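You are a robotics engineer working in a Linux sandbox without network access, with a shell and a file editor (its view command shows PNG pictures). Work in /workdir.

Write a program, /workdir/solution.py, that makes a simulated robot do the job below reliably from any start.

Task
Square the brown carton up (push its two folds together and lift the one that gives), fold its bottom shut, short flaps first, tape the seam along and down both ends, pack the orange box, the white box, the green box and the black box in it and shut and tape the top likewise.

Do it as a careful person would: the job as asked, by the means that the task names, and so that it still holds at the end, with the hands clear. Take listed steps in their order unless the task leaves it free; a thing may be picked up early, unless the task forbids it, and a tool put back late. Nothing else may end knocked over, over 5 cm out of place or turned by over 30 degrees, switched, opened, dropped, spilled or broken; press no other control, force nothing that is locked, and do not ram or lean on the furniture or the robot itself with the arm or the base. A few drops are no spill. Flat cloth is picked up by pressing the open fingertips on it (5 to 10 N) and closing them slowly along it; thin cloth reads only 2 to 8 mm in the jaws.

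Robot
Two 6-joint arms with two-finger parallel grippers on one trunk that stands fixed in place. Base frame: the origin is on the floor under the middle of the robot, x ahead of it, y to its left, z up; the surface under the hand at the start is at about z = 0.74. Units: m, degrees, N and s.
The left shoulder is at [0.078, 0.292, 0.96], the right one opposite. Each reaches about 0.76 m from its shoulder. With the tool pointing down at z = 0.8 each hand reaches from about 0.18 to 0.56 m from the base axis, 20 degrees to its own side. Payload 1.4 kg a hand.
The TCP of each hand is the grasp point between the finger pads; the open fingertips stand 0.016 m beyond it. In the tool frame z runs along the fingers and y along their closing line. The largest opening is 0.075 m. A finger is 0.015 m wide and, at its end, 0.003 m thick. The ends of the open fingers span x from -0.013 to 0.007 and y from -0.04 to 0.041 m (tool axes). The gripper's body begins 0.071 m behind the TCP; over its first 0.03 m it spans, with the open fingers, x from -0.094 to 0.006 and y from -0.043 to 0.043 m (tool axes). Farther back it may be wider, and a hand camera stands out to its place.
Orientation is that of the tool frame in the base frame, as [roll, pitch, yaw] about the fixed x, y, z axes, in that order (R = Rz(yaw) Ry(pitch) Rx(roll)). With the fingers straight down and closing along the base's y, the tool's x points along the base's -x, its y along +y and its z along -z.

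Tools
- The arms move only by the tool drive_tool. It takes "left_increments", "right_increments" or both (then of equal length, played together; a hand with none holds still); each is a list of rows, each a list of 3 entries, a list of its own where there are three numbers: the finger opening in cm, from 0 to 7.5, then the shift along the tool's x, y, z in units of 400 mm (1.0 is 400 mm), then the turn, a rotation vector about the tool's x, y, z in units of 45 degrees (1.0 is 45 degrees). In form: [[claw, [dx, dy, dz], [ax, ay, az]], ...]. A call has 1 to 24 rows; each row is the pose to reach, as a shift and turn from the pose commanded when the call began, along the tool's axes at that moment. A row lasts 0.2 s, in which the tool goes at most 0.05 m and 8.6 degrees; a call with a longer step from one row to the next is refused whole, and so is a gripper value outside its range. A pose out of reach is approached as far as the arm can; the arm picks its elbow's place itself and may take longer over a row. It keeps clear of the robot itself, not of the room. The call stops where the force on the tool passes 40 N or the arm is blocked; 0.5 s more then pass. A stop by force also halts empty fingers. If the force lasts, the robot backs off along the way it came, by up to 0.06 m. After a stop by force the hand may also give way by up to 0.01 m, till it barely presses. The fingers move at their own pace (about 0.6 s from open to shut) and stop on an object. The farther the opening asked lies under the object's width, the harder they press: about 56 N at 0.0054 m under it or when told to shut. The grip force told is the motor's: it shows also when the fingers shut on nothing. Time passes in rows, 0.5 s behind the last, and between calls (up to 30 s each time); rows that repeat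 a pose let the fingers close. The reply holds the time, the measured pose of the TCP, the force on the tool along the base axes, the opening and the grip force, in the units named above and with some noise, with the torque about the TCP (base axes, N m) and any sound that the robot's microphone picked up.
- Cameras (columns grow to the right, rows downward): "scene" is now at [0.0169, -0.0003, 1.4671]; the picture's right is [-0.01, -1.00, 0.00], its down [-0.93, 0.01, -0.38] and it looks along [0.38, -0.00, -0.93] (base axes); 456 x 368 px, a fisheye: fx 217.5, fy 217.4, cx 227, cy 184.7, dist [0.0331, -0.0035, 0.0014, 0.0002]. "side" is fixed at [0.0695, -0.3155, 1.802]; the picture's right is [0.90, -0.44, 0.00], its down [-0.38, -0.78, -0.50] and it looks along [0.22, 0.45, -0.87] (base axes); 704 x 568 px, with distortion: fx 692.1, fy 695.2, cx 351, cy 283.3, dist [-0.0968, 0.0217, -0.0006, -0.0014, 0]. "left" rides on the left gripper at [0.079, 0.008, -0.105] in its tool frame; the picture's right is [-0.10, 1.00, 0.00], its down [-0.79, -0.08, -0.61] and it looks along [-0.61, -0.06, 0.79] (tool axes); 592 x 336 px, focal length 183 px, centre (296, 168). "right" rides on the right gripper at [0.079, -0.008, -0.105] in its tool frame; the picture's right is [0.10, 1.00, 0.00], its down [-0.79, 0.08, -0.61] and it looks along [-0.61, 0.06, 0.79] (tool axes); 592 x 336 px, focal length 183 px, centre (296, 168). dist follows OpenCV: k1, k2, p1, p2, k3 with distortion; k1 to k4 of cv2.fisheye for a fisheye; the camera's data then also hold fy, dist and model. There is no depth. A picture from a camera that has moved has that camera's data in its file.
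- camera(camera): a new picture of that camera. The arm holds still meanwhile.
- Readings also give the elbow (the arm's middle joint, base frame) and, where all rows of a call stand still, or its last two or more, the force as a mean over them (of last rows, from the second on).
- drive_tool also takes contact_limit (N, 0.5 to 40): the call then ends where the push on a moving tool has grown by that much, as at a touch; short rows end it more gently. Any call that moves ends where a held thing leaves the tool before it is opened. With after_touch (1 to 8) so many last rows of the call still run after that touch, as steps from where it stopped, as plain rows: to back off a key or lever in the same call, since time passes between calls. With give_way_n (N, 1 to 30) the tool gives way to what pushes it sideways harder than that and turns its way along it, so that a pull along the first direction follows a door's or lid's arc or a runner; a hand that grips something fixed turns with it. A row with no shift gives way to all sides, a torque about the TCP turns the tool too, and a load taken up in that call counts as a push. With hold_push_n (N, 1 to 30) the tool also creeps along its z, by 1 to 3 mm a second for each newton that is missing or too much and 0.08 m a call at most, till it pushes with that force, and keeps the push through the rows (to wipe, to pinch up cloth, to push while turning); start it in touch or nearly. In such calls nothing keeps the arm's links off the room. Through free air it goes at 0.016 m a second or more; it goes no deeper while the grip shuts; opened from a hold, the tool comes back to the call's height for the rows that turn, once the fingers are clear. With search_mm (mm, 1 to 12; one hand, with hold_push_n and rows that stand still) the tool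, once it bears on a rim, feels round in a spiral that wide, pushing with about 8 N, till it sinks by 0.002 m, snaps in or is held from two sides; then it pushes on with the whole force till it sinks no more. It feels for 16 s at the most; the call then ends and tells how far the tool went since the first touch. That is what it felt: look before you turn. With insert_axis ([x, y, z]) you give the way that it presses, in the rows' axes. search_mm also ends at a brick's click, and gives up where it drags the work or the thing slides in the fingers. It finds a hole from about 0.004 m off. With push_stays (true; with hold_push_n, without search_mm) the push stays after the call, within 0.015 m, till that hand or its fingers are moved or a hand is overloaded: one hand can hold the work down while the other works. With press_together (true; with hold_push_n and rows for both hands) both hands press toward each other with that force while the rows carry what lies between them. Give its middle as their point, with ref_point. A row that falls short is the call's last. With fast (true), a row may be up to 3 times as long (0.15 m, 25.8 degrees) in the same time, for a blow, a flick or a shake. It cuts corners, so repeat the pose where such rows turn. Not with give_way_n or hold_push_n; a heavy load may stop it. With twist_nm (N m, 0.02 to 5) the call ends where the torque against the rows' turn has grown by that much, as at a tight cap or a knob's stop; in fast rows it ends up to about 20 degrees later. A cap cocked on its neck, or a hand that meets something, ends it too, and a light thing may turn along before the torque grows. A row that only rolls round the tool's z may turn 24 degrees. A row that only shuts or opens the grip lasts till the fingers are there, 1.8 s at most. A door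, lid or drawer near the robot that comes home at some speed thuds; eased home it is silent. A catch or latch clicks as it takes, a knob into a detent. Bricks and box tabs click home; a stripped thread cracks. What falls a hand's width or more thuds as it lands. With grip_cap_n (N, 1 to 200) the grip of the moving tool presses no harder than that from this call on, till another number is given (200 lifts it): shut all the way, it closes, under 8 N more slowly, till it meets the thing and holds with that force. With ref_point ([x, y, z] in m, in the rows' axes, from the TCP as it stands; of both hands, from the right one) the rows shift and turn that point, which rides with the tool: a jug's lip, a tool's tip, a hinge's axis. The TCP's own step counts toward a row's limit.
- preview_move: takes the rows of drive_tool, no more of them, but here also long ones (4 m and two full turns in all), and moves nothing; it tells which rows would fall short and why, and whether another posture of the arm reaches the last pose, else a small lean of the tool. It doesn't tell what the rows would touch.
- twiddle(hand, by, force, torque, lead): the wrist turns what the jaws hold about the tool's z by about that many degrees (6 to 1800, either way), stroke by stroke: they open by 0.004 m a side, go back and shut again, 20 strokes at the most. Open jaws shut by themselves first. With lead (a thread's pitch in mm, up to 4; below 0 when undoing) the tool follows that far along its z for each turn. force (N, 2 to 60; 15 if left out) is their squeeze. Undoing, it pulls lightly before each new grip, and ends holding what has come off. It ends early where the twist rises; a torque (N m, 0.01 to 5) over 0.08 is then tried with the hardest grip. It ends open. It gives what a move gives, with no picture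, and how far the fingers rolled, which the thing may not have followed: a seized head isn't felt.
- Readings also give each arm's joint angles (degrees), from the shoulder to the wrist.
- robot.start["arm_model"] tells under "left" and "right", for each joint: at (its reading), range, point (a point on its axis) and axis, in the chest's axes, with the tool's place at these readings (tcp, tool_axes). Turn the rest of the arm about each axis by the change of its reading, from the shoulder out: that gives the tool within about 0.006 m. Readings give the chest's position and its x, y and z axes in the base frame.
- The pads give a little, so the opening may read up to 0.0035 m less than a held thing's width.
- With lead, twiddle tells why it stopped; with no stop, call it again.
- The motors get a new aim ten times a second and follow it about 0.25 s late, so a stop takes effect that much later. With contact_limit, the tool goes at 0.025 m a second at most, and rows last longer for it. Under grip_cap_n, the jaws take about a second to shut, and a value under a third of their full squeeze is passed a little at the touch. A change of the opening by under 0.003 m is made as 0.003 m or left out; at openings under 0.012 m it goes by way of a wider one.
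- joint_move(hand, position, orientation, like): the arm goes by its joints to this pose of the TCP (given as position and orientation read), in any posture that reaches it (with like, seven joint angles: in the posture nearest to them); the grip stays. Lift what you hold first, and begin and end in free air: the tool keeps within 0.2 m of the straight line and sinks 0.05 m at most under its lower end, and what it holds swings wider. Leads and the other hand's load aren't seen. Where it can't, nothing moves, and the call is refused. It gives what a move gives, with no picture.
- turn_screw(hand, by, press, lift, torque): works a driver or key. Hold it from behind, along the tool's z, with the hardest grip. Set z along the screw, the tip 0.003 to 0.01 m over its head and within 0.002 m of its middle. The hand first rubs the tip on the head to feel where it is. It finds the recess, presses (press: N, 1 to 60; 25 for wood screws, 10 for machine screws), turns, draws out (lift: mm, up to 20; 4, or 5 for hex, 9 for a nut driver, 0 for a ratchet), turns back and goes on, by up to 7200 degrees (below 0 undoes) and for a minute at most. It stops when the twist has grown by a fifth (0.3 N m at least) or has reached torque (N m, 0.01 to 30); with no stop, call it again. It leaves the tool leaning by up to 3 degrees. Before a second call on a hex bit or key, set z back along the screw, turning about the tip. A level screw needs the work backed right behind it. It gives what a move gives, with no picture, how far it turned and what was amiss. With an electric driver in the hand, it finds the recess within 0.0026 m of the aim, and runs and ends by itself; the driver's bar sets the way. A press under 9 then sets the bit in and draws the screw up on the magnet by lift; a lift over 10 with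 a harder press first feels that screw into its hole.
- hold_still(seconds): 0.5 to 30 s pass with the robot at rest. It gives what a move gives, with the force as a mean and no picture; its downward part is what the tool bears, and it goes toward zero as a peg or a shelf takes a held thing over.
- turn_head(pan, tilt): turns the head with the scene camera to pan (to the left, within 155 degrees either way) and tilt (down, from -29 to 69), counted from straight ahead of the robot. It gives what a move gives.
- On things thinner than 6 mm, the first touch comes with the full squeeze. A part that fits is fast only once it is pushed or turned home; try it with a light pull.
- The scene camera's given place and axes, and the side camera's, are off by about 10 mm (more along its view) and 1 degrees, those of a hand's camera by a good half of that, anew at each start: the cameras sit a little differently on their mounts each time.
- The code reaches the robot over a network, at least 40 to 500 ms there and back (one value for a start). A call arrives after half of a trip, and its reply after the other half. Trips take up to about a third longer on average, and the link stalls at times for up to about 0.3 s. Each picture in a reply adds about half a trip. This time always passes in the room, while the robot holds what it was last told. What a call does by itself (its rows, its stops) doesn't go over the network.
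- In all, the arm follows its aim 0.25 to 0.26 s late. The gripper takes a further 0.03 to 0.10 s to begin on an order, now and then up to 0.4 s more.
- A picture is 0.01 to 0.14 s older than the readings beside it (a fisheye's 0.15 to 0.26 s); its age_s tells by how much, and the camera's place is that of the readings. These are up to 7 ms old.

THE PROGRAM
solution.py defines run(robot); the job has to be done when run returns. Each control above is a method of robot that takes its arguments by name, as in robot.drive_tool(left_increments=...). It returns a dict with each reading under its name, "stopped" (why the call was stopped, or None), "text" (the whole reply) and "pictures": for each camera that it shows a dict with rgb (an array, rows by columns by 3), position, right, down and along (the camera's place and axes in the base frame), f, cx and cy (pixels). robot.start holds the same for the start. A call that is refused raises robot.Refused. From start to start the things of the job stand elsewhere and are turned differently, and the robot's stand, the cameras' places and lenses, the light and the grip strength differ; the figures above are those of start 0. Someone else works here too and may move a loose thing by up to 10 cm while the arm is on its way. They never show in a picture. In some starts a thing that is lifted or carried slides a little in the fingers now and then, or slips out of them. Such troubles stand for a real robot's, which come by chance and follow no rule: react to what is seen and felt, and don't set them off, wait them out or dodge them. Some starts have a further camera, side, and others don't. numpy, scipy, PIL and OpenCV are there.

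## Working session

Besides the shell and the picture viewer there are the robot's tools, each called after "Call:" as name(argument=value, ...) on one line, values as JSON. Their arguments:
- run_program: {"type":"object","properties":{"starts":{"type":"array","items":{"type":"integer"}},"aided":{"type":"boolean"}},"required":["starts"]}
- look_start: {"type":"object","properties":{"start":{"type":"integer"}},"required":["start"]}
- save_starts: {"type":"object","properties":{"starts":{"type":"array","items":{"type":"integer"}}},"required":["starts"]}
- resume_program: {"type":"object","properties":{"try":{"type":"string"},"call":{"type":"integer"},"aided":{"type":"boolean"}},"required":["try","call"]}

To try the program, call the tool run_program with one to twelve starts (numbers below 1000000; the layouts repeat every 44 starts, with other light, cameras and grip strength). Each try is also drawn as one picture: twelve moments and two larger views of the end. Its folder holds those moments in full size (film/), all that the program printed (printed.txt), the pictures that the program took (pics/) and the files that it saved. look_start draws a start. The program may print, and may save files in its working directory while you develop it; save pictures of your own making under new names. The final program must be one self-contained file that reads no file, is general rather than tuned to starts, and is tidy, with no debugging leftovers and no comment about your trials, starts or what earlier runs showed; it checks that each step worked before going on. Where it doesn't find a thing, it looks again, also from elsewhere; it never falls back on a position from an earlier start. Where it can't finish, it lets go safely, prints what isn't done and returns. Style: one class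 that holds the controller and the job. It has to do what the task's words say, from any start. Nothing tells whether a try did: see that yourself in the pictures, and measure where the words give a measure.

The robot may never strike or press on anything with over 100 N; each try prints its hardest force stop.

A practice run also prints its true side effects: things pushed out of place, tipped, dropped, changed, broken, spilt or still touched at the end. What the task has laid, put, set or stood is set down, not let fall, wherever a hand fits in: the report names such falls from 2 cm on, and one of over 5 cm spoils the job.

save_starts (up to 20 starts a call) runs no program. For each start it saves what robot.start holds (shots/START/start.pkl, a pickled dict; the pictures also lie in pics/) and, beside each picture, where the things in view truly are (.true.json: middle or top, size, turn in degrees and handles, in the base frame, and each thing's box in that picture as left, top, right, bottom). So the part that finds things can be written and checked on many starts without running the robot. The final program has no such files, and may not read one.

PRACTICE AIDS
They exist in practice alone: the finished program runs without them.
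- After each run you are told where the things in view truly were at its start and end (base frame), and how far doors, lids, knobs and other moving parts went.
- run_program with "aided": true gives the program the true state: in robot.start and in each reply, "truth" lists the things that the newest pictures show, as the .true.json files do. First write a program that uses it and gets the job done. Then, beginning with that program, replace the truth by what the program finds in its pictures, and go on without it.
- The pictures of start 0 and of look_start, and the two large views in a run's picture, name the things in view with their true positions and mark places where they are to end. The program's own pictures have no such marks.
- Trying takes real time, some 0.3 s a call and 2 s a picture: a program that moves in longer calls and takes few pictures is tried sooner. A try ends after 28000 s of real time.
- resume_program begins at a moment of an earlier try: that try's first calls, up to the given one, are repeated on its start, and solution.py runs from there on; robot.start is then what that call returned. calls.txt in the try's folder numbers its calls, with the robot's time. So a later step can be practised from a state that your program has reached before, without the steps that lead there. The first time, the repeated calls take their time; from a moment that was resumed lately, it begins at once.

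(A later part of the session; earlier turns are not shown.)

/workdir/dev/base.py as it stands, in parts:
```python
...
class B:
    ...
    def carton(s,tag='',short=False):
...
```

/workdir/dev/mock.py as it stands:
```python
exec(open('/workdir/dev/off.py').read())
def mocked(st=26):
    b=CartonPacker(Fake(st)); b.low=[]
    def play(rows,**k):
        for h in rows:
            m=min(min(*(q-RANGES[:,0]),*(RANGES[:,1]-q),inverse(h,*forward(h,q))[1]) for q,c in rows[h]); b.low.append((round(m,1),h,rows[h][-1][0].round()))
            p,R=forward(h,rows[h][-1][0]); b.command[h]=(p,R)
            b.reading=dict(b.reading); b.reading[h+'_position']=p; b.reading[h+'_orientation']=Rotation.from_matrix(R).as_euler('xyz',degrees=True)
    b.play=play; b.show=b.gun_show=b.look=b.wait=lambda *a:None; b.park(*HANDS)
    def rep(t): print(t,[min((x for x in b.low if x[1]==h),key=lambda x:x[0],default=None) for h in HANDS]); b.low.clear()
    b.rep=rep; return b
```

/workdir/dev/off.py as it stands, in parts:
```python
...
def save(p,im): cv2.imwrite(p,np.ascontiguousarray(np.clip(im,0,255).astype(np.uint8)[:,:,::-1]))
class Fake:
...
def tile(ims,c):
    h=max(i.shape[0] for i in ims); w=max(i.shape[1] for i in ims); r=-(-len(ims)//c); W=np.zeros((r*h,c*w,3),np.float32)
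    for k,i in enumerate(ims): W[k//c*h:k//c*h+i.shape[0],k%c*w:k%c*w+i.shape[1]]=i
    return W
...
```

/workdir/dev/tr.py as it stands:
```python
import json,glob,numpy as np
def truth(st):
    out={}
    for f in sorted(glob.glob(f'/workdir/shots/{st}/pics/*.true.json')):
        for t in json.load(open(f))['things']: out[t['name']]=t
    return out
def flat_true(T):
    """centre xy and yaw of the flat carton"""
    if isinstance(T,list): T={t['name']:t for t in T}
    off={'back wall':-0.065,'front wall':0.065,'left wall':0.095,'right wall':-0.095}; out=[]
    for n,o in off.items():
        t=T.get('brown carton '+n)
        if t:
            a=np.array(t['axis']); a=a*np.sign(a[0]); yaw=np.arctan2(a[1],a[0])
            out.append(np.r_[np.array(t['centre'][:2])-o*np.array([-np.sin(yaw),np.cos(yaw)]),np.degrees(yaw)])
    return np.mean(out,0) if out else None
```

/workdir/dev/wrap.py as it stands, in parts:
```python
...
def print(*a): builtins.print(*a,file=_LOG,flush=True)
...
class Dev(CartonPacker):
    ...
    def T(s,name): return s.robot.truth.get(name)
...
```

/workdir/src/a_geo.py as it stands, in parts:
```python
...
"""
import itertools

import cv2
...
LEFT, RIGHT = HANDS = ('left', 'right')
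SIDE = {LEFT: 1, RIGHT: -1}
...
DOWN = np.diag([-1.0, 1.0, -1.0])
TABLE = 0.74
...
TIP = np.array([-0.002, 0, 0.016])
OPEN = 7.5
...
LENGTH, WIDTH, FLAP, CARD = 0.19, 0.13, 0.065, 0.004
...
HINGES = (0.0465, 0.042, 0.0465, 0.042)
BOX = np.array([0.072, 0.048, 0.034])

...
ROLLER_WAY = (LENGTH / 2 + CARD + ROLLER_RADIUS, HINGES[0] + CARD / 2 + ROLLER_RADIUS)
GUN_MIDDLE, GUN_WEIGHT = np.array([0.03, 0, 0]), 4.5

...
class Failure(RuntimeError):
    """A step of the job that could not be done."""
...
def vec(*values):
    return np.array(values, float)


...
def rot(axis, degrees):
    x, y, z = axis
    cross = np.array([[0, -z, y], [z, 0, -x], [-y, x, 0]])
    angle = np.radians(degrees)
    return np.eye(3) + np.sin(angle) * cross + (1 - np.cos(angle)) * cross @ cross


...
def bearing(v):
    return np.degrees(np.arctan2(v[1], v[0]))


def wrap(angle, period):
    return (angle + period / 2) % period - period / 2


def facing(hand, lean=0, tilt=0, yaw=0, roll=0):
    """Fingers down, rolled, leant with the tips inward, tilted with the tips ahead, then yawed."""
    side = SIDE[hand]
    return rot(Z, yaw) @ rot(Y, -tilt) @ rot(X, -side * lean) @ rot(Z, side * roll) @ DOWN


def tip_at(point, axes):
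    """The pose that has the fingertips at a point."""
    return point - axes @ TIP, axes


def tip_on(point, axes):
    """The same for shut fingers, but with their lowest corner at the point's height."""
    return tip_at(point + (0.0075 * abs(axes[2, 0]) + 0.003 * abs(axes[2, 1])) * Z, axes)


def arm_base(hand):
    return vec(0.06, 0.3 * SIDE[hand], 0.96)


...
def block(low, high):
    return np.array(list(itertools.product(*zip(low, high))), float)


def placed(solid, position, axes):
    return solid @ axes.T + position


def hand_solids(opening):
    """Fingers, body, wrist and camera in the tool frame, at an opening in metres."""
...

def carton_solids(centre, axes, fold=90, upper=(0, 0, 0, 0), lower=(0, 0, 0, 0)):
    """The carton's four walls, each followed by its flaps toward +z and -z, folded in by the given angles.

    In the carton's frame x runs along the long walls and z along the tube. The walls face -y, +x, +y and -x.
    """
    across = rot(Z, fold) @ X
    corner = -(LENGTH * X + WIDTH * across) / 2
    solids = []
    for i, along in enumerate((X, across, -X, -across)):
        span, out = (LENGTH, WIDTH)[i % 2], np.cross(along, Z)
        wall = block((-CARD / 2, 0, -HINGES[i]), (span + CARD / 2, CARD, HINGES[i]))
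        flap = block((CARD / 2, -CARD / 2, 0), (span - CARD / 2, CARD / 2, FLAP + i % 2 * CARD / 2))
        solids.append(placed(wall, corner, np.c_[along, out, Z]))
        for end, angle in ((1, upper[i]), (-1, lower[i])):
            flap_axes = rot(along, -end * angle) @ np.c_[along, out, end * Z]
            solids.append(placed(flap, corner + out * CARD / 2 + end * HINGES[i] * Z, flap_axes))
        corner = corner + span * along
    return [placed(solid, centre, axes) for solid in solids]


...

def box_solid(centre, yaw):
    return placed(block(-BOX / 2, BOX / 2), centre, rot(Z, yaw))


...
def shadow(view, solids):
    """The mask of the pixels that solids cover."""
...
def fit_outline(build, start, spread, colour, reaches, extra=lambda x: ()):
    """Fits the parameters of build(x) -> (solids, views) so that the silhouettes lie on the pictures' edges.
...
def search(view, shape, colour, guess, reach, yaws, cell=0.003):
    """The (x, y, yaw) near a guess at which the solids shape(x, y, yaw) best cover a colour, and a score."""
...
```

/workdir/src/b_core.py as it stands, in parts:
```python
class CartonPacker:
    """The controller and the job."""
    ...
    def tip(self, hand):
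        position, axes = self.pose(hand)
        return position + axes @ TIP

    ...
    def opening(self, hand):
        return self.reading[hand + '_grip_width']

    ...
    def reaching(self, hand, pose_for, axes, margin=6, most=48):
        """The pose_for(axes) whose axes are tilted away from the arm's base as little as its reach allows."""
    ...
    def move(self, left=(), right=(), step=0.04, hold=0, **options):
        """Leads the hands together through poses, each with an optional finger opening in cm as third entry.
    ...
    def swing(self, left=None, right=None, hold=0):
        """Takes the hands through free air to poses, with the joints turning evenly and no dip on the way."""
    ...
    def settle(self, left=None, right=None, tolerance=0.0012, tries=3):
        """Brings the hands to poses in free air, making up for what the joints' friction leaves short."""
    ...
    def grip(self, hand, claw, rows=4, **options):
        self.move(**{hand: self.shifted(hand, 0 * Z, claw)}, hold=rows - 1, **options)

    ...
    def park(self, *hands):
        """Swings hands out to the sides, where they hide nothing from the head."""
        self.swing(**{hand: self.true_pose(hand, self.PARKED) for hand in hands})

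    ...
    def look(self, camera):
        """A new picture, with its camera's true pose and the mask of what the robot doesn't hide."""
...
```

```bash
cd /workdir
cat > /tmp/m.py <<'E'
exec(open('/workdir/dev/off.py').read())
import time
def find(v,col,guess,reach,base=TABLE):
    shape=lambda x,y,yaw:[box_solid(vec(x,y,base+BOX[2]/2),yaw)]
    p,sc=search(v,shape,col,guess,reach,range(0,180,15),0.004)
    p,sc=search(v,shape,col,p,0.02,range(0,180,6),0.002)
    p,c=fit_outline(lambda x:(shape(*x),[v]),p,(0.01,0.01,10),col,(3,2))
    return p,sc,c[0]
t0=time.time(); res={c:[] for c in ('orange','white','green','black')}
for st in range(44):
    b=CartonPacker(Fake(st)); v=b.look('scene'); T=truth(st)
    for col in res:
        t=T[col+' box']; p,sc,c=find(v,col,(0.5,0.02),0.32)
        yaw=t['yaw']+(90 if t['size'][1]>t['size'][0] else 0); e=np.linalg.norm(p[:2]-t['centre'][:2]); vis=(shadow(v,[box_solid(vec(*t['centre']),yaw)])&v['clear']).sum()/shadow(v,[box_solid(vec(*t['centre']),yaw)]).sum()
        res[col].append((sc,abs(wrap(p[2]-yaw,180)),vis))
        if e>0.04 or sc<0.4 or abs(wrap(p[2]-yaw,180))>12: print(st,col,'err %.3f yaw %.0f score %.2f vis %.2f'%(e,wrap(p[2]-yaw,180),sc,vis),c,p.round(2))
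for c in res:
    r=np.array(res[c]); r=r[r[:,2]>0.95]; print(c,len(r),np.percentile(r[:,:2],(0,10,50,90,100),axis=0).T.round(2).tolist())
print(time.time()-t0)
E
python3 /tmp/m.py
```

```text
0 orange err 0.023 yaw 21 score 0.56 vis 1.00 [15  8] [ 0.29 -0.11 40.07]
0 white err 0.309 yaw 72 score 0.75 vis 1.00 [12  7] [ 0.79  0.17 49.75]
0 black err 0.534 yaw 19 score 0.96 vis 0.19 [10  4] [  0.82  -0.2  102.59]
1 white err 0.032 yaw -19 score 0.42 vis 1.00 [12  5] [ 0.55 -0.06  5.83]
1 green err 0.011 yaw -85 score 0.26 vis 0.32 [2 2] [  0.59   0.09 161.65]
1 black err 0.498 yaw 83 score 0.42 vis 0.00 [12  2] [  0.46  -0.31 108.89]
2 white err 0.141 yaw -88 score 0.60 vis 1.00 [12  7] [ 0.71  0.1  70.87]
2 black err 0.019 yaw -19 score 0.08 vis 0.82 [8 3] [ 0.56  0.23 61.29]
3 orange err 0.025 yaw -2 score 0.20 vis 0.25 [0 0] [ 0.7  -0.09  0.  ]
3 white err 0.292 yaw 67 score 0.61 vis 1.00 [11  7] [ 0.79  0.27 71.31]
3 black err 0.555 yaw -6 score 0.94 vis 1.00 [11  5] [ 0.25 -0.08 88.21]
4 orange err 0.010 yaw 21 score 0.55 vis 1.00 [16 12] [  0.46  -0.02 145.32]
4 white err 0.317 yaw -35 score 0.90 vis 1.00 [11  5] [ 0.68  0.26 84.21]
4 green err 0.016 yaw -20 score 0.72 vis 1.00 [14 11] [  0.55   0.18 113.81]
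4 black err 0.142 yaw -1 score 0.09 vis 0.00 [0 0] [ 0.43  0.3  36.  ]
5 white err 0.241 yaw -67 score 0.65 vis 1.00 [12  7] [ 0.74  0.12 60.91]
5 black err 0.028 yaw 52 score 0.23 vis 0.66 [5 3] [  0.64   0.17 149.41]
6 orange err 0.395 yaw 49 score 0.08 vis 1.00 [0 0] [ 0.54  0.29 30.  ]
6 white err 0.235 yaw -16 score 0.73 vis 1.00 [10  4] [ 0.77  0.22 72.37]
6 black err 0.491 yaw 21 score 0.25 vis 0.62 [7 5] [ 0.2   0.05 89.35]
7 orange err 0.001 yaw 22 score 0.59 vis 1.00 [14 10] [ 0.46 -0.15 61.97]
7 white err 0.175 yaw -40 score 0.70 vis 1.00 [12  7] [ 0.66  0.08 55.73]
7 black err 0.008 yaw 24 score 0.09 vis 1.00 [14  7] [  0.47   0.14 109.06]
8 orange err 0.018 yaw 8 score 0.25 vis 0.25 [3 2] [ 0.64 -0.1   1.57]
8 white err 0.272 yaw -35 score 0.64 vis 0.98 [10  5] [ 0.82  0.14 65.98]
8 black err 0.138 yaw 52 score 0.96 vis 1.00 [8 3] [  0.81  -0.1  155.43]
9 orange err 0.206 yaw 76 score 0.08 vis 0.00 [0 0] [  0.46  -0.13 156.  ]
9 white err 0.222 yaw -3 score 0.34 vis 0.06 [12  4] [ 0.75 -0.03 52.67]
9 green err 0.313 yaw -4 score 0.08 vis 0.00 [0 0] [  0.46  -0.13 156.  ]
9 black err 0.195 yaw -76 score 0.90 vis 0.61 [7 3] [0.8  0.04 4.09]
10 orange err 0.365 yaw -24 score 0.07 vis 0.00 [0 0] [ 0.44  0.26 24.  ]
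10 white err 0.170 yaw -75 score 0.65 vis 1.00 [12  8] [ 0.72  0.09 65.57]
10 black err 0.159 yaw -52 score 0.98 vis 1.00 [12  2] [ 0.69  0.01 47.63]
11 orange err 0.093 yaw -12 score 0.07 vis 0.08 [0 0] [ 0.37 -0.21 12.  ]
11 white err 0.226 yaw 10 score 0.70 vis 1.00 [12  6] [ 0.73  0.06 58.77]
11 black err 0.382 yaw -36 score 0.98 vis 0.73 [11  4] [ 0.8  -0.14 35.53]
12 orange err 0.415 yaw 28 score 0.07 vis 0.00 [0 0] [ 0.5   0.33 36.  ]
12 white err 0.142 yaw 55 score 0.68 vis 0.88 [12  7] [ 0.71  0.06 61.87]
12 black err 0.332 yaw -51 score 0.59 vis 1.00 [6 3] [ 0.84 -0.1   7.96]
13 orange err 0.382 yaw -68 score 0.08 vis 0.00 [0 0] [0.37 0.2  0.  ]
13 white err 0.299 yaw 16 score 0.84 vis 0.84 [10  4] [  0.77   0.11 155.72]
13 green err 0.296 yaw -78 score 0.08 vis 0.05 [0 0] [0.37 0.2  0.  ]
13 black err 0.319 yaw 46 score 0.93 vis 0.00 [7 5] [  0.81  -0.05 166.37]
14 white err 0.112 yaw -7 score 0.81 vis 0.86 [10  7] [ 0.82  0.11 66.59]
14 black err 0.281 yaw 88 score 0.08 vis 0.37 [0 0] [0.36 0.25 0.  ]
15 orange err 0.001 yaw 22 score 0.50 vis 1.00 [12  8] [  0.67  -0.15 149.52]
15 white err 0.162 yaw -88 score 0.68 vis 1.00 [12  6] [ 0.76  0.04 59.81]
15 black err 0.442 yaw -9 score 0.57 vis 0.98 [8 5] [ 0.21 -0.09 89.55]
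16 orange err 0.348 yaw -44 score 0.08 vis 0.00 [0 0] [ 0.5   0.19 24.  ]
16 white err 0.397 yaw 22 score 0.94 vis 0.93 [12  3] [ 0.26 -0.26 -0.44]
16 green err 0.024 yaw -6 score 0.20 vis 0.19 [6 4] [ 0.53  0.15 49.27]
16 black err 0.337 yaw 62 score 0.32 vis 0.72 [6 3] [  0.84   0.24 156.67]
17 orange err 0.032 yaw 30 score 0.51 vis 1.00 [14  7] [  0.46  -0.11 136.54]
17 white err 0.289 yaw 27 score 0.92 vis 1.00 [12  6] [ 0.79  0.12 60.64]
17 black err 0.027 yaw 89 score 0.42 vis 0.50 [8 5] [ 0.59  0.21 95.57]
18 orange err 0.021 yaw -26 score 0.40 vis 1.00 [13  9] [ 0.68  0.05 94.62]
18 white err 0.261 yaw 15 score 0.89 vis 1.00 [10  4] [ 0.8   0.2  84.73]
18 green err 0.011 yaw 85 score 0.33 vis 0.46 [2 2] [ 0.69  0.24 -0.96]
18 black err 0.340 yaw 80 score 0.94 vis 0.38 [8 4] [  0.84  -0.04 162.36]
19 orange err 0.010 yaw 17 score 0.53 vis 1.00 [12 11] [  0.61  -0.13 129.17]
19 white err 0.117 yaw 88 score 0.65 vis 1.00 [12  7] [ 0.79  0.02 55.96]
19 black err 0.489 yaw -11 score 0.92 vis 1.00 [13  5] [ 0.25  0.01 89.32]
20 orange err 0.006 yaw -31 score 0.53 vis 1.00 [14  9] [ 0.64 -0.16 80.86]
20 white err 0.150 yaw 18 score 0.74 vis 1.00 [12  7] [ 0.75  0.05 60.43]
20 green err 0.007 yaw -1 score 0.19 vis 0.17 [0 0] [  0.58   0.15 162.  ]
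20 black err 0.487 yaw 9 score 0.30 vis 0.18 [6 5] [ 0.21  0.05 89.9 ]
21 white err 0.298 yaw -28 score 0.63 vis 1.00 [12  7] [ 0.71  0.05 64.29]
21 green err 0.027 yaw -19 score 0.55 vis 1.00 [14 10] [ 0.62  0.04 90.29]
21 black err 0.122 yaw -48 score 0.07 vis 0.18 [0 0] [  0.5    0.19 168.  ]
22 orange err 0.023 yaw 1 score 0.35 vis 0.20 [4 4] [ 0.65 -0.17 24.98]
22 white err 0.051 yaw 69 score 0.63 vis 1.00 [11  5] [  0.78   0.02 131.73]
22 black err 0.385 yaw -5 score 0.92 vis 0.00 [16  4] [  0.25  -0.1  104.52]
23 orange err 0.004 yaw -1 score 0.23 vis 0.16 [3 2] [  0.54  -0.16 160.61]
23 white err 0.144 yaw -36 score 0.70 vis 1.00 [12  5] [ 0.71 -0.03 60.96]
23 green err 0.016 yaw 30 score 0.39 vis 0.70 [7 6] [  0.56   0.03 130.47]
23 black err 0.276 yaw -40 score 0.64 vis 0.00 [6 5] [ 0.79  0.09 19.81]
24 orange err 0.419 yaw 42 score 0.08 vis 0.27 [0 0] [0.39 0.27 0.  ]
24 white err 0.255 yaw 27 score 0.76 vis 1.00 [12  5] [ 0.82  0.07 53.92]
24 black err 0.295 yaw -53 score 0.97 vis 0.00 [11  1] [ 0.71 -0.02 42.23]
25 white err 0.337 yaw -47 score 0.73 vis 1.00 [11  7] [ 0.72  0.02 55.34]
25 black err 0.247 yaw 76 score 0.09 vis 0.00 [1 0] [0.41 0.23 6.  ]
26 orange err 0.457 yaw -55 score 0.07 vis 0.00 [0 0] [ 0.46  0.28 54.  ]
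26 white err 0.248 yaw -32 score 0.96 vis 1.00 [12  6] [ 0.82  0.09 55.46]
26 black err 0.254 yaw 64 score 0.94 vis 1.00 [10  2] [  0.73   0.01 150.67]
27 orange err 0.019 yaw 13 score 0.47 vis 1.00 [12 12] [ 0.7   0.07 89.6 ]
27 white err 0.242 yaw -17 score 0.96 vis 0.00 [16  7] [ 0.33 -0.25  2.65]
27 green err 0.238 yaw -82 score 0.08 vis 0.13 [0 0] [ 0.5   0.18 18.  ]
27 black err 0.420 yaw 6 score 0.96 vis 0.00 [12  5] [ 0.25 -0.02 90.26]
28 orange err 0.426 yaw 55 score 0.08 vis 0.21 [0 0] [0.4  0.19 0.  ]
28 green err 0.028 yaw -32 score 0.71 vis 0.97 [9 7] [ 0.75 -0.21 73.47]
28 black err 0.531 yaw 82 score 0.94 vis 0.00 [15  4] [ 0.26 -0.18 89.5 ]
29 orange err 0.015 yaw -7 score 0.32 vis 1.00 [14 14] [ 0.61 -0.14 89.19]
29 white err 0.408 yaw 20 score 0.78 vis 1.00 [10  6] [ 0.83  0.1  78.08]
29 black err 0.478 yaw 12 score 0.96 vis 1.00 [11  5] [ 0.24  0.14 89.67]
30 orange err 0.021 yaw 44 score 0.13 vis 0.07 [2 1] [  0.61  -0.02 168.86]
30 white err 0.560 yaw 83 score 0.76 vis 0.01 [9 6] [ 0.79  0.25 60.82]
30 black err 0.576 yaw -14 score 0.27 vis 0.41 [6 5] [ 0.2  -0.11 89.64]
31 orange err 0.534 yaw 87 score 0.07 vis 0.09 [0 0] [ 0.4   0.35 84.  ]
31 white err 0.155 yaw 65 score 0.68 vis 1.00 [12  7] [ 0.75  0.09 61.56]
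31 black err 0.297 yaw -33 score 0.76 vis 0.09 [7 1] [0.84 0.32 5.42]
32 white err 0.369 yaw -61 score 0.96 vis 0.62 [12  6] [ 0.82  0.17 54.09]
32 black err 0.399 yaw 21 score 0.82 vis 0.29 [7 2] [  0.84  -0.07 174.65]
33 orange err 0.357 yaw 63 score 0.07 vis 0.00 [0 0] [ 0.48  0.21 24.  ]
33 white err 0.124 yaw -88 score 0.70 vis 0.62 [12  6] [ 0.68  0.06 64.26]
33 black err 0.334 yaw 86 score 0.97 vis 0.38 [11  4] [ 0.82 -0.04 37.3 ]
34 white err 0.319 yaw -53 score 0.72 vis 1.00 [10  5] [ 0.82  0.29 59.51]
34 green err 0.016 yaw 19 score 0.77 vis 1.00 [13 12] [ 0.65  0.19 90.73]
34 black err 0.686 yaw 69 score 0.92 vis 0.30 [16  4] [ 0.25 -0.26 89.56]
35 white err 0.396 yaw -40 score 0.68 vis 1.00 [12  7] [ 0.73  0.26 60.08]
35 black err 0.713 yaw 65 score 1.00 vis 1.00 [6 4] [ 0.2  -0.31 89.45]
36 orange err 0.022 yaw -4 score 0.38 vis 1.00 [14 13] [ 0.62 -0.01 82.1 ]
36 white err 0.369 yaw -80 score 0.68 vis 1.00 [12  5] [ 0.73  0.28 65.44]
36 black err 0.207 yaw 6 score 0.09 vis 0.69 [0 0] [ 0.39  0.3  36.  ]
37 white err 0.280 yaw -64 score 0.56 vis 1.00 [12  7] [ 0.72  0.02 54.21]
37 black err 0.010 yaw 5 score 0.16 vis 1.00 [14 11] [ 0.58 -0.02 81.02]
38 white err 0.131 yaw 29 score 0.15 vis 1.00 [12  3] [  0.72   0.11 119.08]
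38 green err 0.032 yaw 81 score 0.33 vis 0.41 [3 3] [  0.62   0.16 173.46]
38 black err 0.253 yaw 20 score 0.83 vis 0.21 [7 4] [ 0.82  0.2  12.09]
39 white err 0.134 yaw -8 score 0.64 vis 1.00 [12  7] [ 0.76  0.1  58.97]
39 black err 0.457 yaw -8 score 0.37 vis 0.27 [6 5] [ 0.21  0.13 89.65]
40 orange err 0.412 yaw -86 score 0.09 vis 0.00 [0 0] [ 0.5   0.32 36.  ]
40 white err 0.267 yaw 60 score 0.95 vis 0.76 [10  5] [ 0.74  0.23 84.4 ]
40 green err 0.385 yaw -66 score 0.09 vis 0.08 [0 0] [ 0.5   0.32 36.  ]
40 black err 0.395 yaw -85 score 0.56 vis 1.00 [6 4] [  0.84  -0.03 168.39]
41 white err 0.197 yaw -12 score 0.68 vis 1.00 [12  7] [ 0.75  0.1  60.31]
41 black err 0.558 yaw 3 score 0.58 vis 0.00 [9 5] [ 0.21 -0.18 89.79]
42 orange err 0.025 yaw 85 score 0.29 vis 1.00 [12  2] [  0.61  -0.09 154.04]
42 white err 0.113 yaw 67 score 0.68 vis 1.00 [12  6] [ 0.72  0.1  60.08]
42 black err 0.157 yaw -44 score 0.07 vis 0.00 [0 0] [ 0.47  0.22 24.  ]
43 orange err 0.009 yaw 19 score 0.52 vis 1.00 [14 10] [ 0.55 -0.12 95.44]
43 white err 0.259 yaw -18 score 0.74 vis 1.00 [11  6] [ 0.71  0.26 77.15]
43 black err 0.008 yaw 30 score 0.14 vis 1.00 [11  4] [ 0.6   0.24 24.83]
orange 26 [[0.08, 0.35, 0.52, 0.61, 0.7], [2.18, 2.86, 9.44, 30.34, 85.04]]
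white 34 [[0.15, 0.57, 0.68, 0.86, 0.96], [8.03, 12.6, 35.53, 78.32, 88.19]]
green 31 [[0.55, 0.59, 0.7, 0.81, 0.92], [0.81, 1.29, 5.11, 18.71, 31.53]]
black 13 [[0.09, 0.14, 0.92, 0.97, 1.0], [5.02, 6.52, 29.83, 65.1, 84.61]]
6.655426979064941
```

```bash
cd /workdir && cat > /tmp/m.py <<'E'
exec(open('/workdir/dev/off.py').read())
ims=[]
for st in (3,8,19,22,29,42):
    b=CartonPacker(Fake(st)); v=b.look('scene'); ims.append(cv2.resize(v['rgb'][70:230,130:330],None,fx=2.5,fy=2.5,interpolation=cv2.INTER_CUBIC))
save('v/a.png',tile(ims,3))
E
python3 /tmp/m.py
```

```text
(no output)
```

View /workdir/v/a.png

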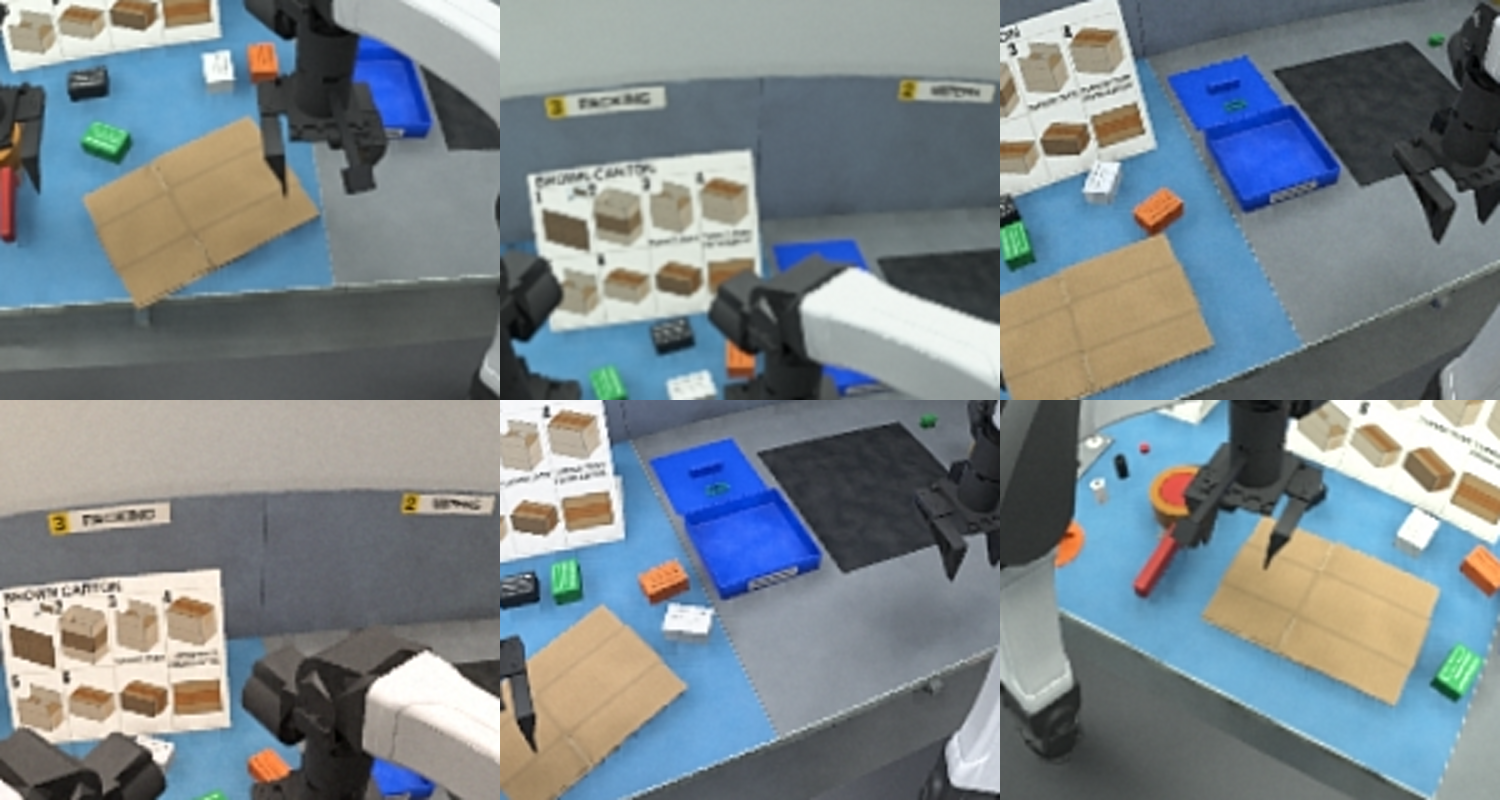

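```bash
cd /workdir && python3 - <<'E'
s=open('src/a_geo.py').read()
s=s.replace("import itertools\n","import functools\nimport itertools\n")
s=s.replace('''def carton_solids(''','''@functools.lru_cache
def hand_points(opening):
    """Points all over the hand, in the tool frame."""
    return np.array([a + (b - a) * share for solid in hand_solids(opening)
                     for a, b in itertools.combinations(solid, 2) for share in np.linspace(0, 1, 7)])


def clearance(pose, opening, obstacles):
    """How near a hand comes to the table or to obstacles, each a cuboid's (x, y, yaw, underside) and size."""
    points = placed(hand_points(opening), *pose[:2])
    gaps = [np.abs((points - (x, y, base + size[2] / 2)) @ rot(Z, yaw)) - size / 2 for (x, y, yaw, base), size in obstacles]
    return min([points[:, 2].min() - TABLE] + [gap.max(1).min() for gap in gaps])


def carton_solids(''')
s=s.replace('''def box_solid(centre, yaw):
    return placed(block(-BOX / 2, BOX / 2), centre, rot(Z, yaw))''','''def upright(x, y, yaw, fold=90, upper=(0, 0, 0, 0)):
    """The solids of the carton standing on its shut bottom."""
    return carton_solids(vec(x, y, TABLE + HINGES[0] + CARD / 4), rot(Z, yaw), fold, upper, (90, 90, 90, 90))


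def box_solids(x, y, yaw, base):
    return [placed(block(-BOX / 2, BOX / 2), vec(x, y, base + BOX[2] / 2), rot(Z, yaw))]''')
s=s.replace("BOX = np.array([0.072, 0.048, 0.034])","FLAT = np.array([0.223, 0.328, 0.01])\nBOX = np.array([0.072, 0.048, 0.034])\nBOXES = ('orange', 'white', 'green', 'black')")
s=s.replace("GUN_MIDDLE, GUN_WEIGHT =","GUN = np.array([0.307, 0.125, 0.058])\nGUN_MIDDLE, GUN_WEIGHT =")
open('src/a_geo.py','w').write(s)
E
cat > src/f_boxes.py <<'E'
    # ---- The boxes. A box's place is its (x, y, yaw, underside). ----

    def obstacles(self, without=None):
        things = [(place, BOX) for colour, place in self.boxes.items() if colour != without]
        return things + [((*self.gun_place, TABLE), GUN)] + [((*self.flat, TABLE), FLAT)] * (self.flat is not None)

    def at_box(self, box, tilt, lean=0, back=0, height=0.014):
        """The pose of a hand that holds a box across, with its fingertips some way back from the box's middle."""
        frame = rot(Z, box[2])
        return tip_at(vec(*box[:2], box[3] + height) - back * frame[:, 0], frame @ rot(Y, -tilt) @ rot(X, lean) @ DOWN)

    def plan_grasp(self, colour, hands):
        """The best (cost, hand, box, tilt, lean, back, height) for picking a box up, or None if no hand can."""
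        plans, obstacles = [], self.obstacles(colour)
        for hand, end, lean, tilt, back in itertools.product(hands, (0, 180), (0, -8, 8), range(0, 53, 4), (0, 0.01, 0.02)):
            box = self.boxes[colour] + (0, 0, end, 0)
            hold = tilt, lean, back - 0.0002 * tilt, 0.014 + 0.001 * max(tilt - 44, 0)
            pose = self.at_box(box, *hold)
            margin = min(self.margin(hand, (pose[0] + rise * Z, pose[1])) for rise in (0, 0.05))
            if margin > 1 and (gap := clearance(pose, 0.066, obstacles)) > 0.002:
                cost = (tilt / 50 + abs(lean) / 6 + 60 * back + (hand == LEFT) + max(1 - margin / 8, 0) * 3
                        + max(0.008 - gap, 0) * 400)
                plans.append((cost, hand, box, *hold))
        return min(plans, key=lambda plan: plan[0], default=None)

    def plan_turn(self, colour):
        """The best (cost, hand, poses) for drawing a box's near end round till it points at a hand, or None."""
        x, y, yaw, base = self.boxes[colour]
        plans, obstacles = [], self.obstacles(colour)
        for hand in HANDS:
            heading = bearing(vec(x, y) - arm_base(hand)[:2])
            for askew in wrap(yaw - heading, 180) + vec(0, -180, 180):
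                if not 12 < abs(askew) < 115:
                    continue
                frame, side = rot(Z, heading + askew), np.sign(askew)
                pivot = vec(x, y, base + BOX[2] - 0.01) + 0.021 * frame[:, 0]
                for tilt, roll in itertools.product(range(10, 58, 4), (0, 90 * side * SIDE[hand])):
                    axes = facing(hand, 0, tilt, heading, roll)
                    overhang = 0.01 * np.tan(np.radians(tilt + (14 if roll else 0)))

                    def finger(turn, gap):
                        out = BOX[1] / 2 + 0.006 + gap + overhang * abs(np.sin(np.radians(askew - turn)))
                        return (*tip_on(pivot + rot(Z, -turn) @ frame @ (-0.047, -side * out, 0), axes), 0)
                    poses = [finger(0, 0.006)] + [finger(turn, 0) for turn in np.linspace(0, askew - 5 * side, 8)]
                    margin = min(self.margin(hand, (poses[0][0] + rise * Z, axes)) for rise in (0, 0.04))
                    margin = min(margin, *(self.margin(hand, pose) for pose in poses))
                    if margin > 0 and (gap := min(clearance(pose, 0, obstacles) for pose in poses)) > 0:
                        reach = np.hypot(x - arm_base(hand)[0], y - arm_base(hand)[1])
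                        cost = tilt / 30 + abs(askew) / 60 + 20 * reach + max(1 - margin / 8, 0) * 2 + max(0.008 - gap, 0) * 400
                        plans.append((cost, hand, poses))
        return min(plans, key=lambda plan: plan[0], default=None)

    def hover(self, hand, pose, height, claw):
        """Swings a hand to above a pose, by way of a higher place from which nothing on the table is in the way."""
        high = self.reaching(hand, lambda axes: (pose[0] + 0.13 * Z - 0.04 * pose[1][:, 2] * (1, 1, 0), axes), pose[1])
        self.swing(**{hand: (*high, claw)})
        self.settle(**{hand: (pose[0] + height * Z, pose[1])}, tolerance=0.003, tries=1)

    def withdraw(self, hand):
        position, axes = self.aim[hand]
        self.move(**{hand: [(position + 0.05 * Z, axes), self.reaching(
            hand, lambda new: (position + 0.13 * Z - 0.04 * axes[:, 2] * (1, 1, 0), new), axes)]}, step=0.03)

    def turn_box(self, hand, poses):
        self.hover(hand, poses[0], 0.04, 0)
        self.settle(**{hand: (poses[0][0] + 0.016 * Z, poses[0][1])}, tries=2)
        self.look(hand)
        self.move(**{hand: poses}, step=0.006, hold=1)
        self.withdraw(hand)

    def holds_box(self, hand):
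        return abs(self.opening(hand) - BOX[1] + 0.001) < 0.006

    def pick_box(self, colour, hand, box, *hold):
        """Picks a box up, after a last look at it from close by; tells if the hand holds it."""
        self.hover(hand, self.at_box(box, *hold), 0.05, 6.6)
        seen = self.find_box(colour, [self.look(hand)], box)
        if seen is None or np.linalg.norm(seen[:2] - box[:2]) > 0.015 or abs(wrap(seen[2] - box[2], 180)) > 12:
            return False
        seen[2] = box[2] + wrap(seen[2] - box[2], 180)
        position, axes = self.at_box(seen, *hold)
        self.settle(**{hand: (position + 0.026 * Z, axes)}, tolerance=0.002, tries=2)
        self.move(**{hand: (position, axes)}, step=0.01, hold=1)
        self.settle(**{hand: (position, axes)}, tolerance=0.002, tries=1)
        self.grip(hand, 0)
        print('  pick', colour, hand, np.round(hold, 3), self.opening(hand))
        if not self.holds_box(hand):
            self.grip(hand, OPEN)
        self.withdraw(hand)
        return self.holds_box(hand)

    def set_box_down(self, colour, hand, places, tilt, lean, back, height):
        """Sets the held box down at the best of some places."""
        def merit(place):
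            pose = self.at_box(place, tilt, 0, back, height)
            return min(self.margin(hand, pose) / 20, clearance(pose, 0.062, self.obstacles(colour)) / 0.01)
        place = max(places, key=merit)
        position, axes = self.at_box(place, tilt, 0, back, height)
        self.hover(hand, (position, axes), 0.05, 0)
        self.settle(**{hand: (position + 0.012 * Z, axes)}, tolerance=0.002, tries=2)
        self.move(**{hand: (position - 0.001 * Z, axes)}, step=0.005, hold=1)
        self.grip(hand, 6.2, 3)
        self.withdraw(hand)
        self.boxes[colour] = place

    def line_boxes_up(self, row):
        """Clears the boxes off the mat into a row on the right; the left hand passes its boxes over the flat carton."""
        waiting = list(BOXES)
        for _ in range(24):
            if not waiting:
                return
            self.find_boxes(waiting)
            plans = {colour: self.plan_grasp(colour, (RIGHT,) if self.boxes[colour][3] > TABLE else HANDS) for colour in waiting}
            if any(plans.values()):
                colour = min((colour for colour in waiting if plans[colour]),
                             key=lambda colour: (self.boxes[colour][3] == TABLE, plans[colour][0]))
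                _, hand, box, *hold = plans[colour]
                if self.pick_box(colour, hand, box, *hold):
                    if hand == RIGHT:
                        self.set_box_down(colour, hand, [vec(*row[len(waiting) - 1], 0, TABLE)], *hold)
                        waiting.remove(colour)
                    else:
                        offset = np.clip((vec(0.36, -0.02, 0) - self.flat * (1, 1, 0)) @ rot(Z, self.flat[2]), -FLAT / 2 + 0.055, FLAT / 2 - 0.055)
                        spot = self.flat[:2] + (rot(Z, self.flat[2]) @ offset)[:2]
                        self.set_box_down(colour, hand, [vec(*spot, yaw, TABLE + FLAT[2]) for yaw in range(-40, 31, 10)], *hold)
            else:
                turns = [plan for plan in map(self.plan_turn, waiting) if plan]
                if not turns:
                    raise Failure(f'the {waiting[0]} box is out of reach')
                _, hand, poses = min(turns, key=lambda plan: plan[0])
                print('  turn', hand)
                self.turn_box(hand, poses)
            self.park(hand)
        raise Failure('the boxes could not be lined up')

E
cat > /tmp/m.py <<'E'
exec(open('/workdir/dev/mock.py').read())
import time,builtins
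def print(*a): pass
for st in range(44):
    b=mocked(st); T=truth(st); g=T['red tape gun']; b.gun_place=vec(*g['centre'][:2],g['yaw']); b.flat=flat_true(T)
    b.boxes={c:vec(*T[c+' box']['centre'][:2],T[c+' box']['yaw'],TABLE) for c in BOXES}; b.find_boxes=lambda w:None; b.find_box=lambda c,v,box:box.copy(); b.holds_box=lambda h:True
    log=[]; tb=b.turn_box
    def turn(hand,poses):
        tb(hand,poses); tip=placed(TIP,*poses[1][:2]); c=min(BOXES,key=lambda c:np.linalg.norm(b.boxes[c][:2]-tip[:2])); x,y,yaw,_=b.boxes[c]
        h=bearing(vec(x,y)-arm_base(hand)[:2]); a=wrap(yaw-h,180); log.append('T%s%.0f'%(hand[0],a)); n=h+np.sign(a)*8
        b.boxes[c]=vec(*(vec(x,y,0)+0.021*(rot(Z,h+a)-rot(Z,n))@X)[:2],n,TABLE)
    b.turn_box=turn; b.low.clear(); t0=time.time()
    try: b.line_boxes_up([(0.35,g['centre'][1]-0.65-0.08*i) for i in range(4)]); r=''
    except Failure as e: r=str(e)
    m=min(b.low,key=lambda x:x[0])
    if r or log or m[0]<3: builtins.print(st,*log,r,(float(m[0]),m[1],m[2]) if m[0]<3 else '')
builtins.print(time.time()-t0)
E
python3 /tmp/m.py
```

```text
Traceback (most recent call last):
  File "/tmp/m.py", line 5, in <module>
    b=mocked(st); T=truth(st); g=T['red tape gun']; b.gun_place=vec(*g['centre'][:2],g['yaw']); b.flat=flat_true(T)
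                                 ~^^^^^^^^^^^^^^^^
KeyError: 'red tape gun'
```

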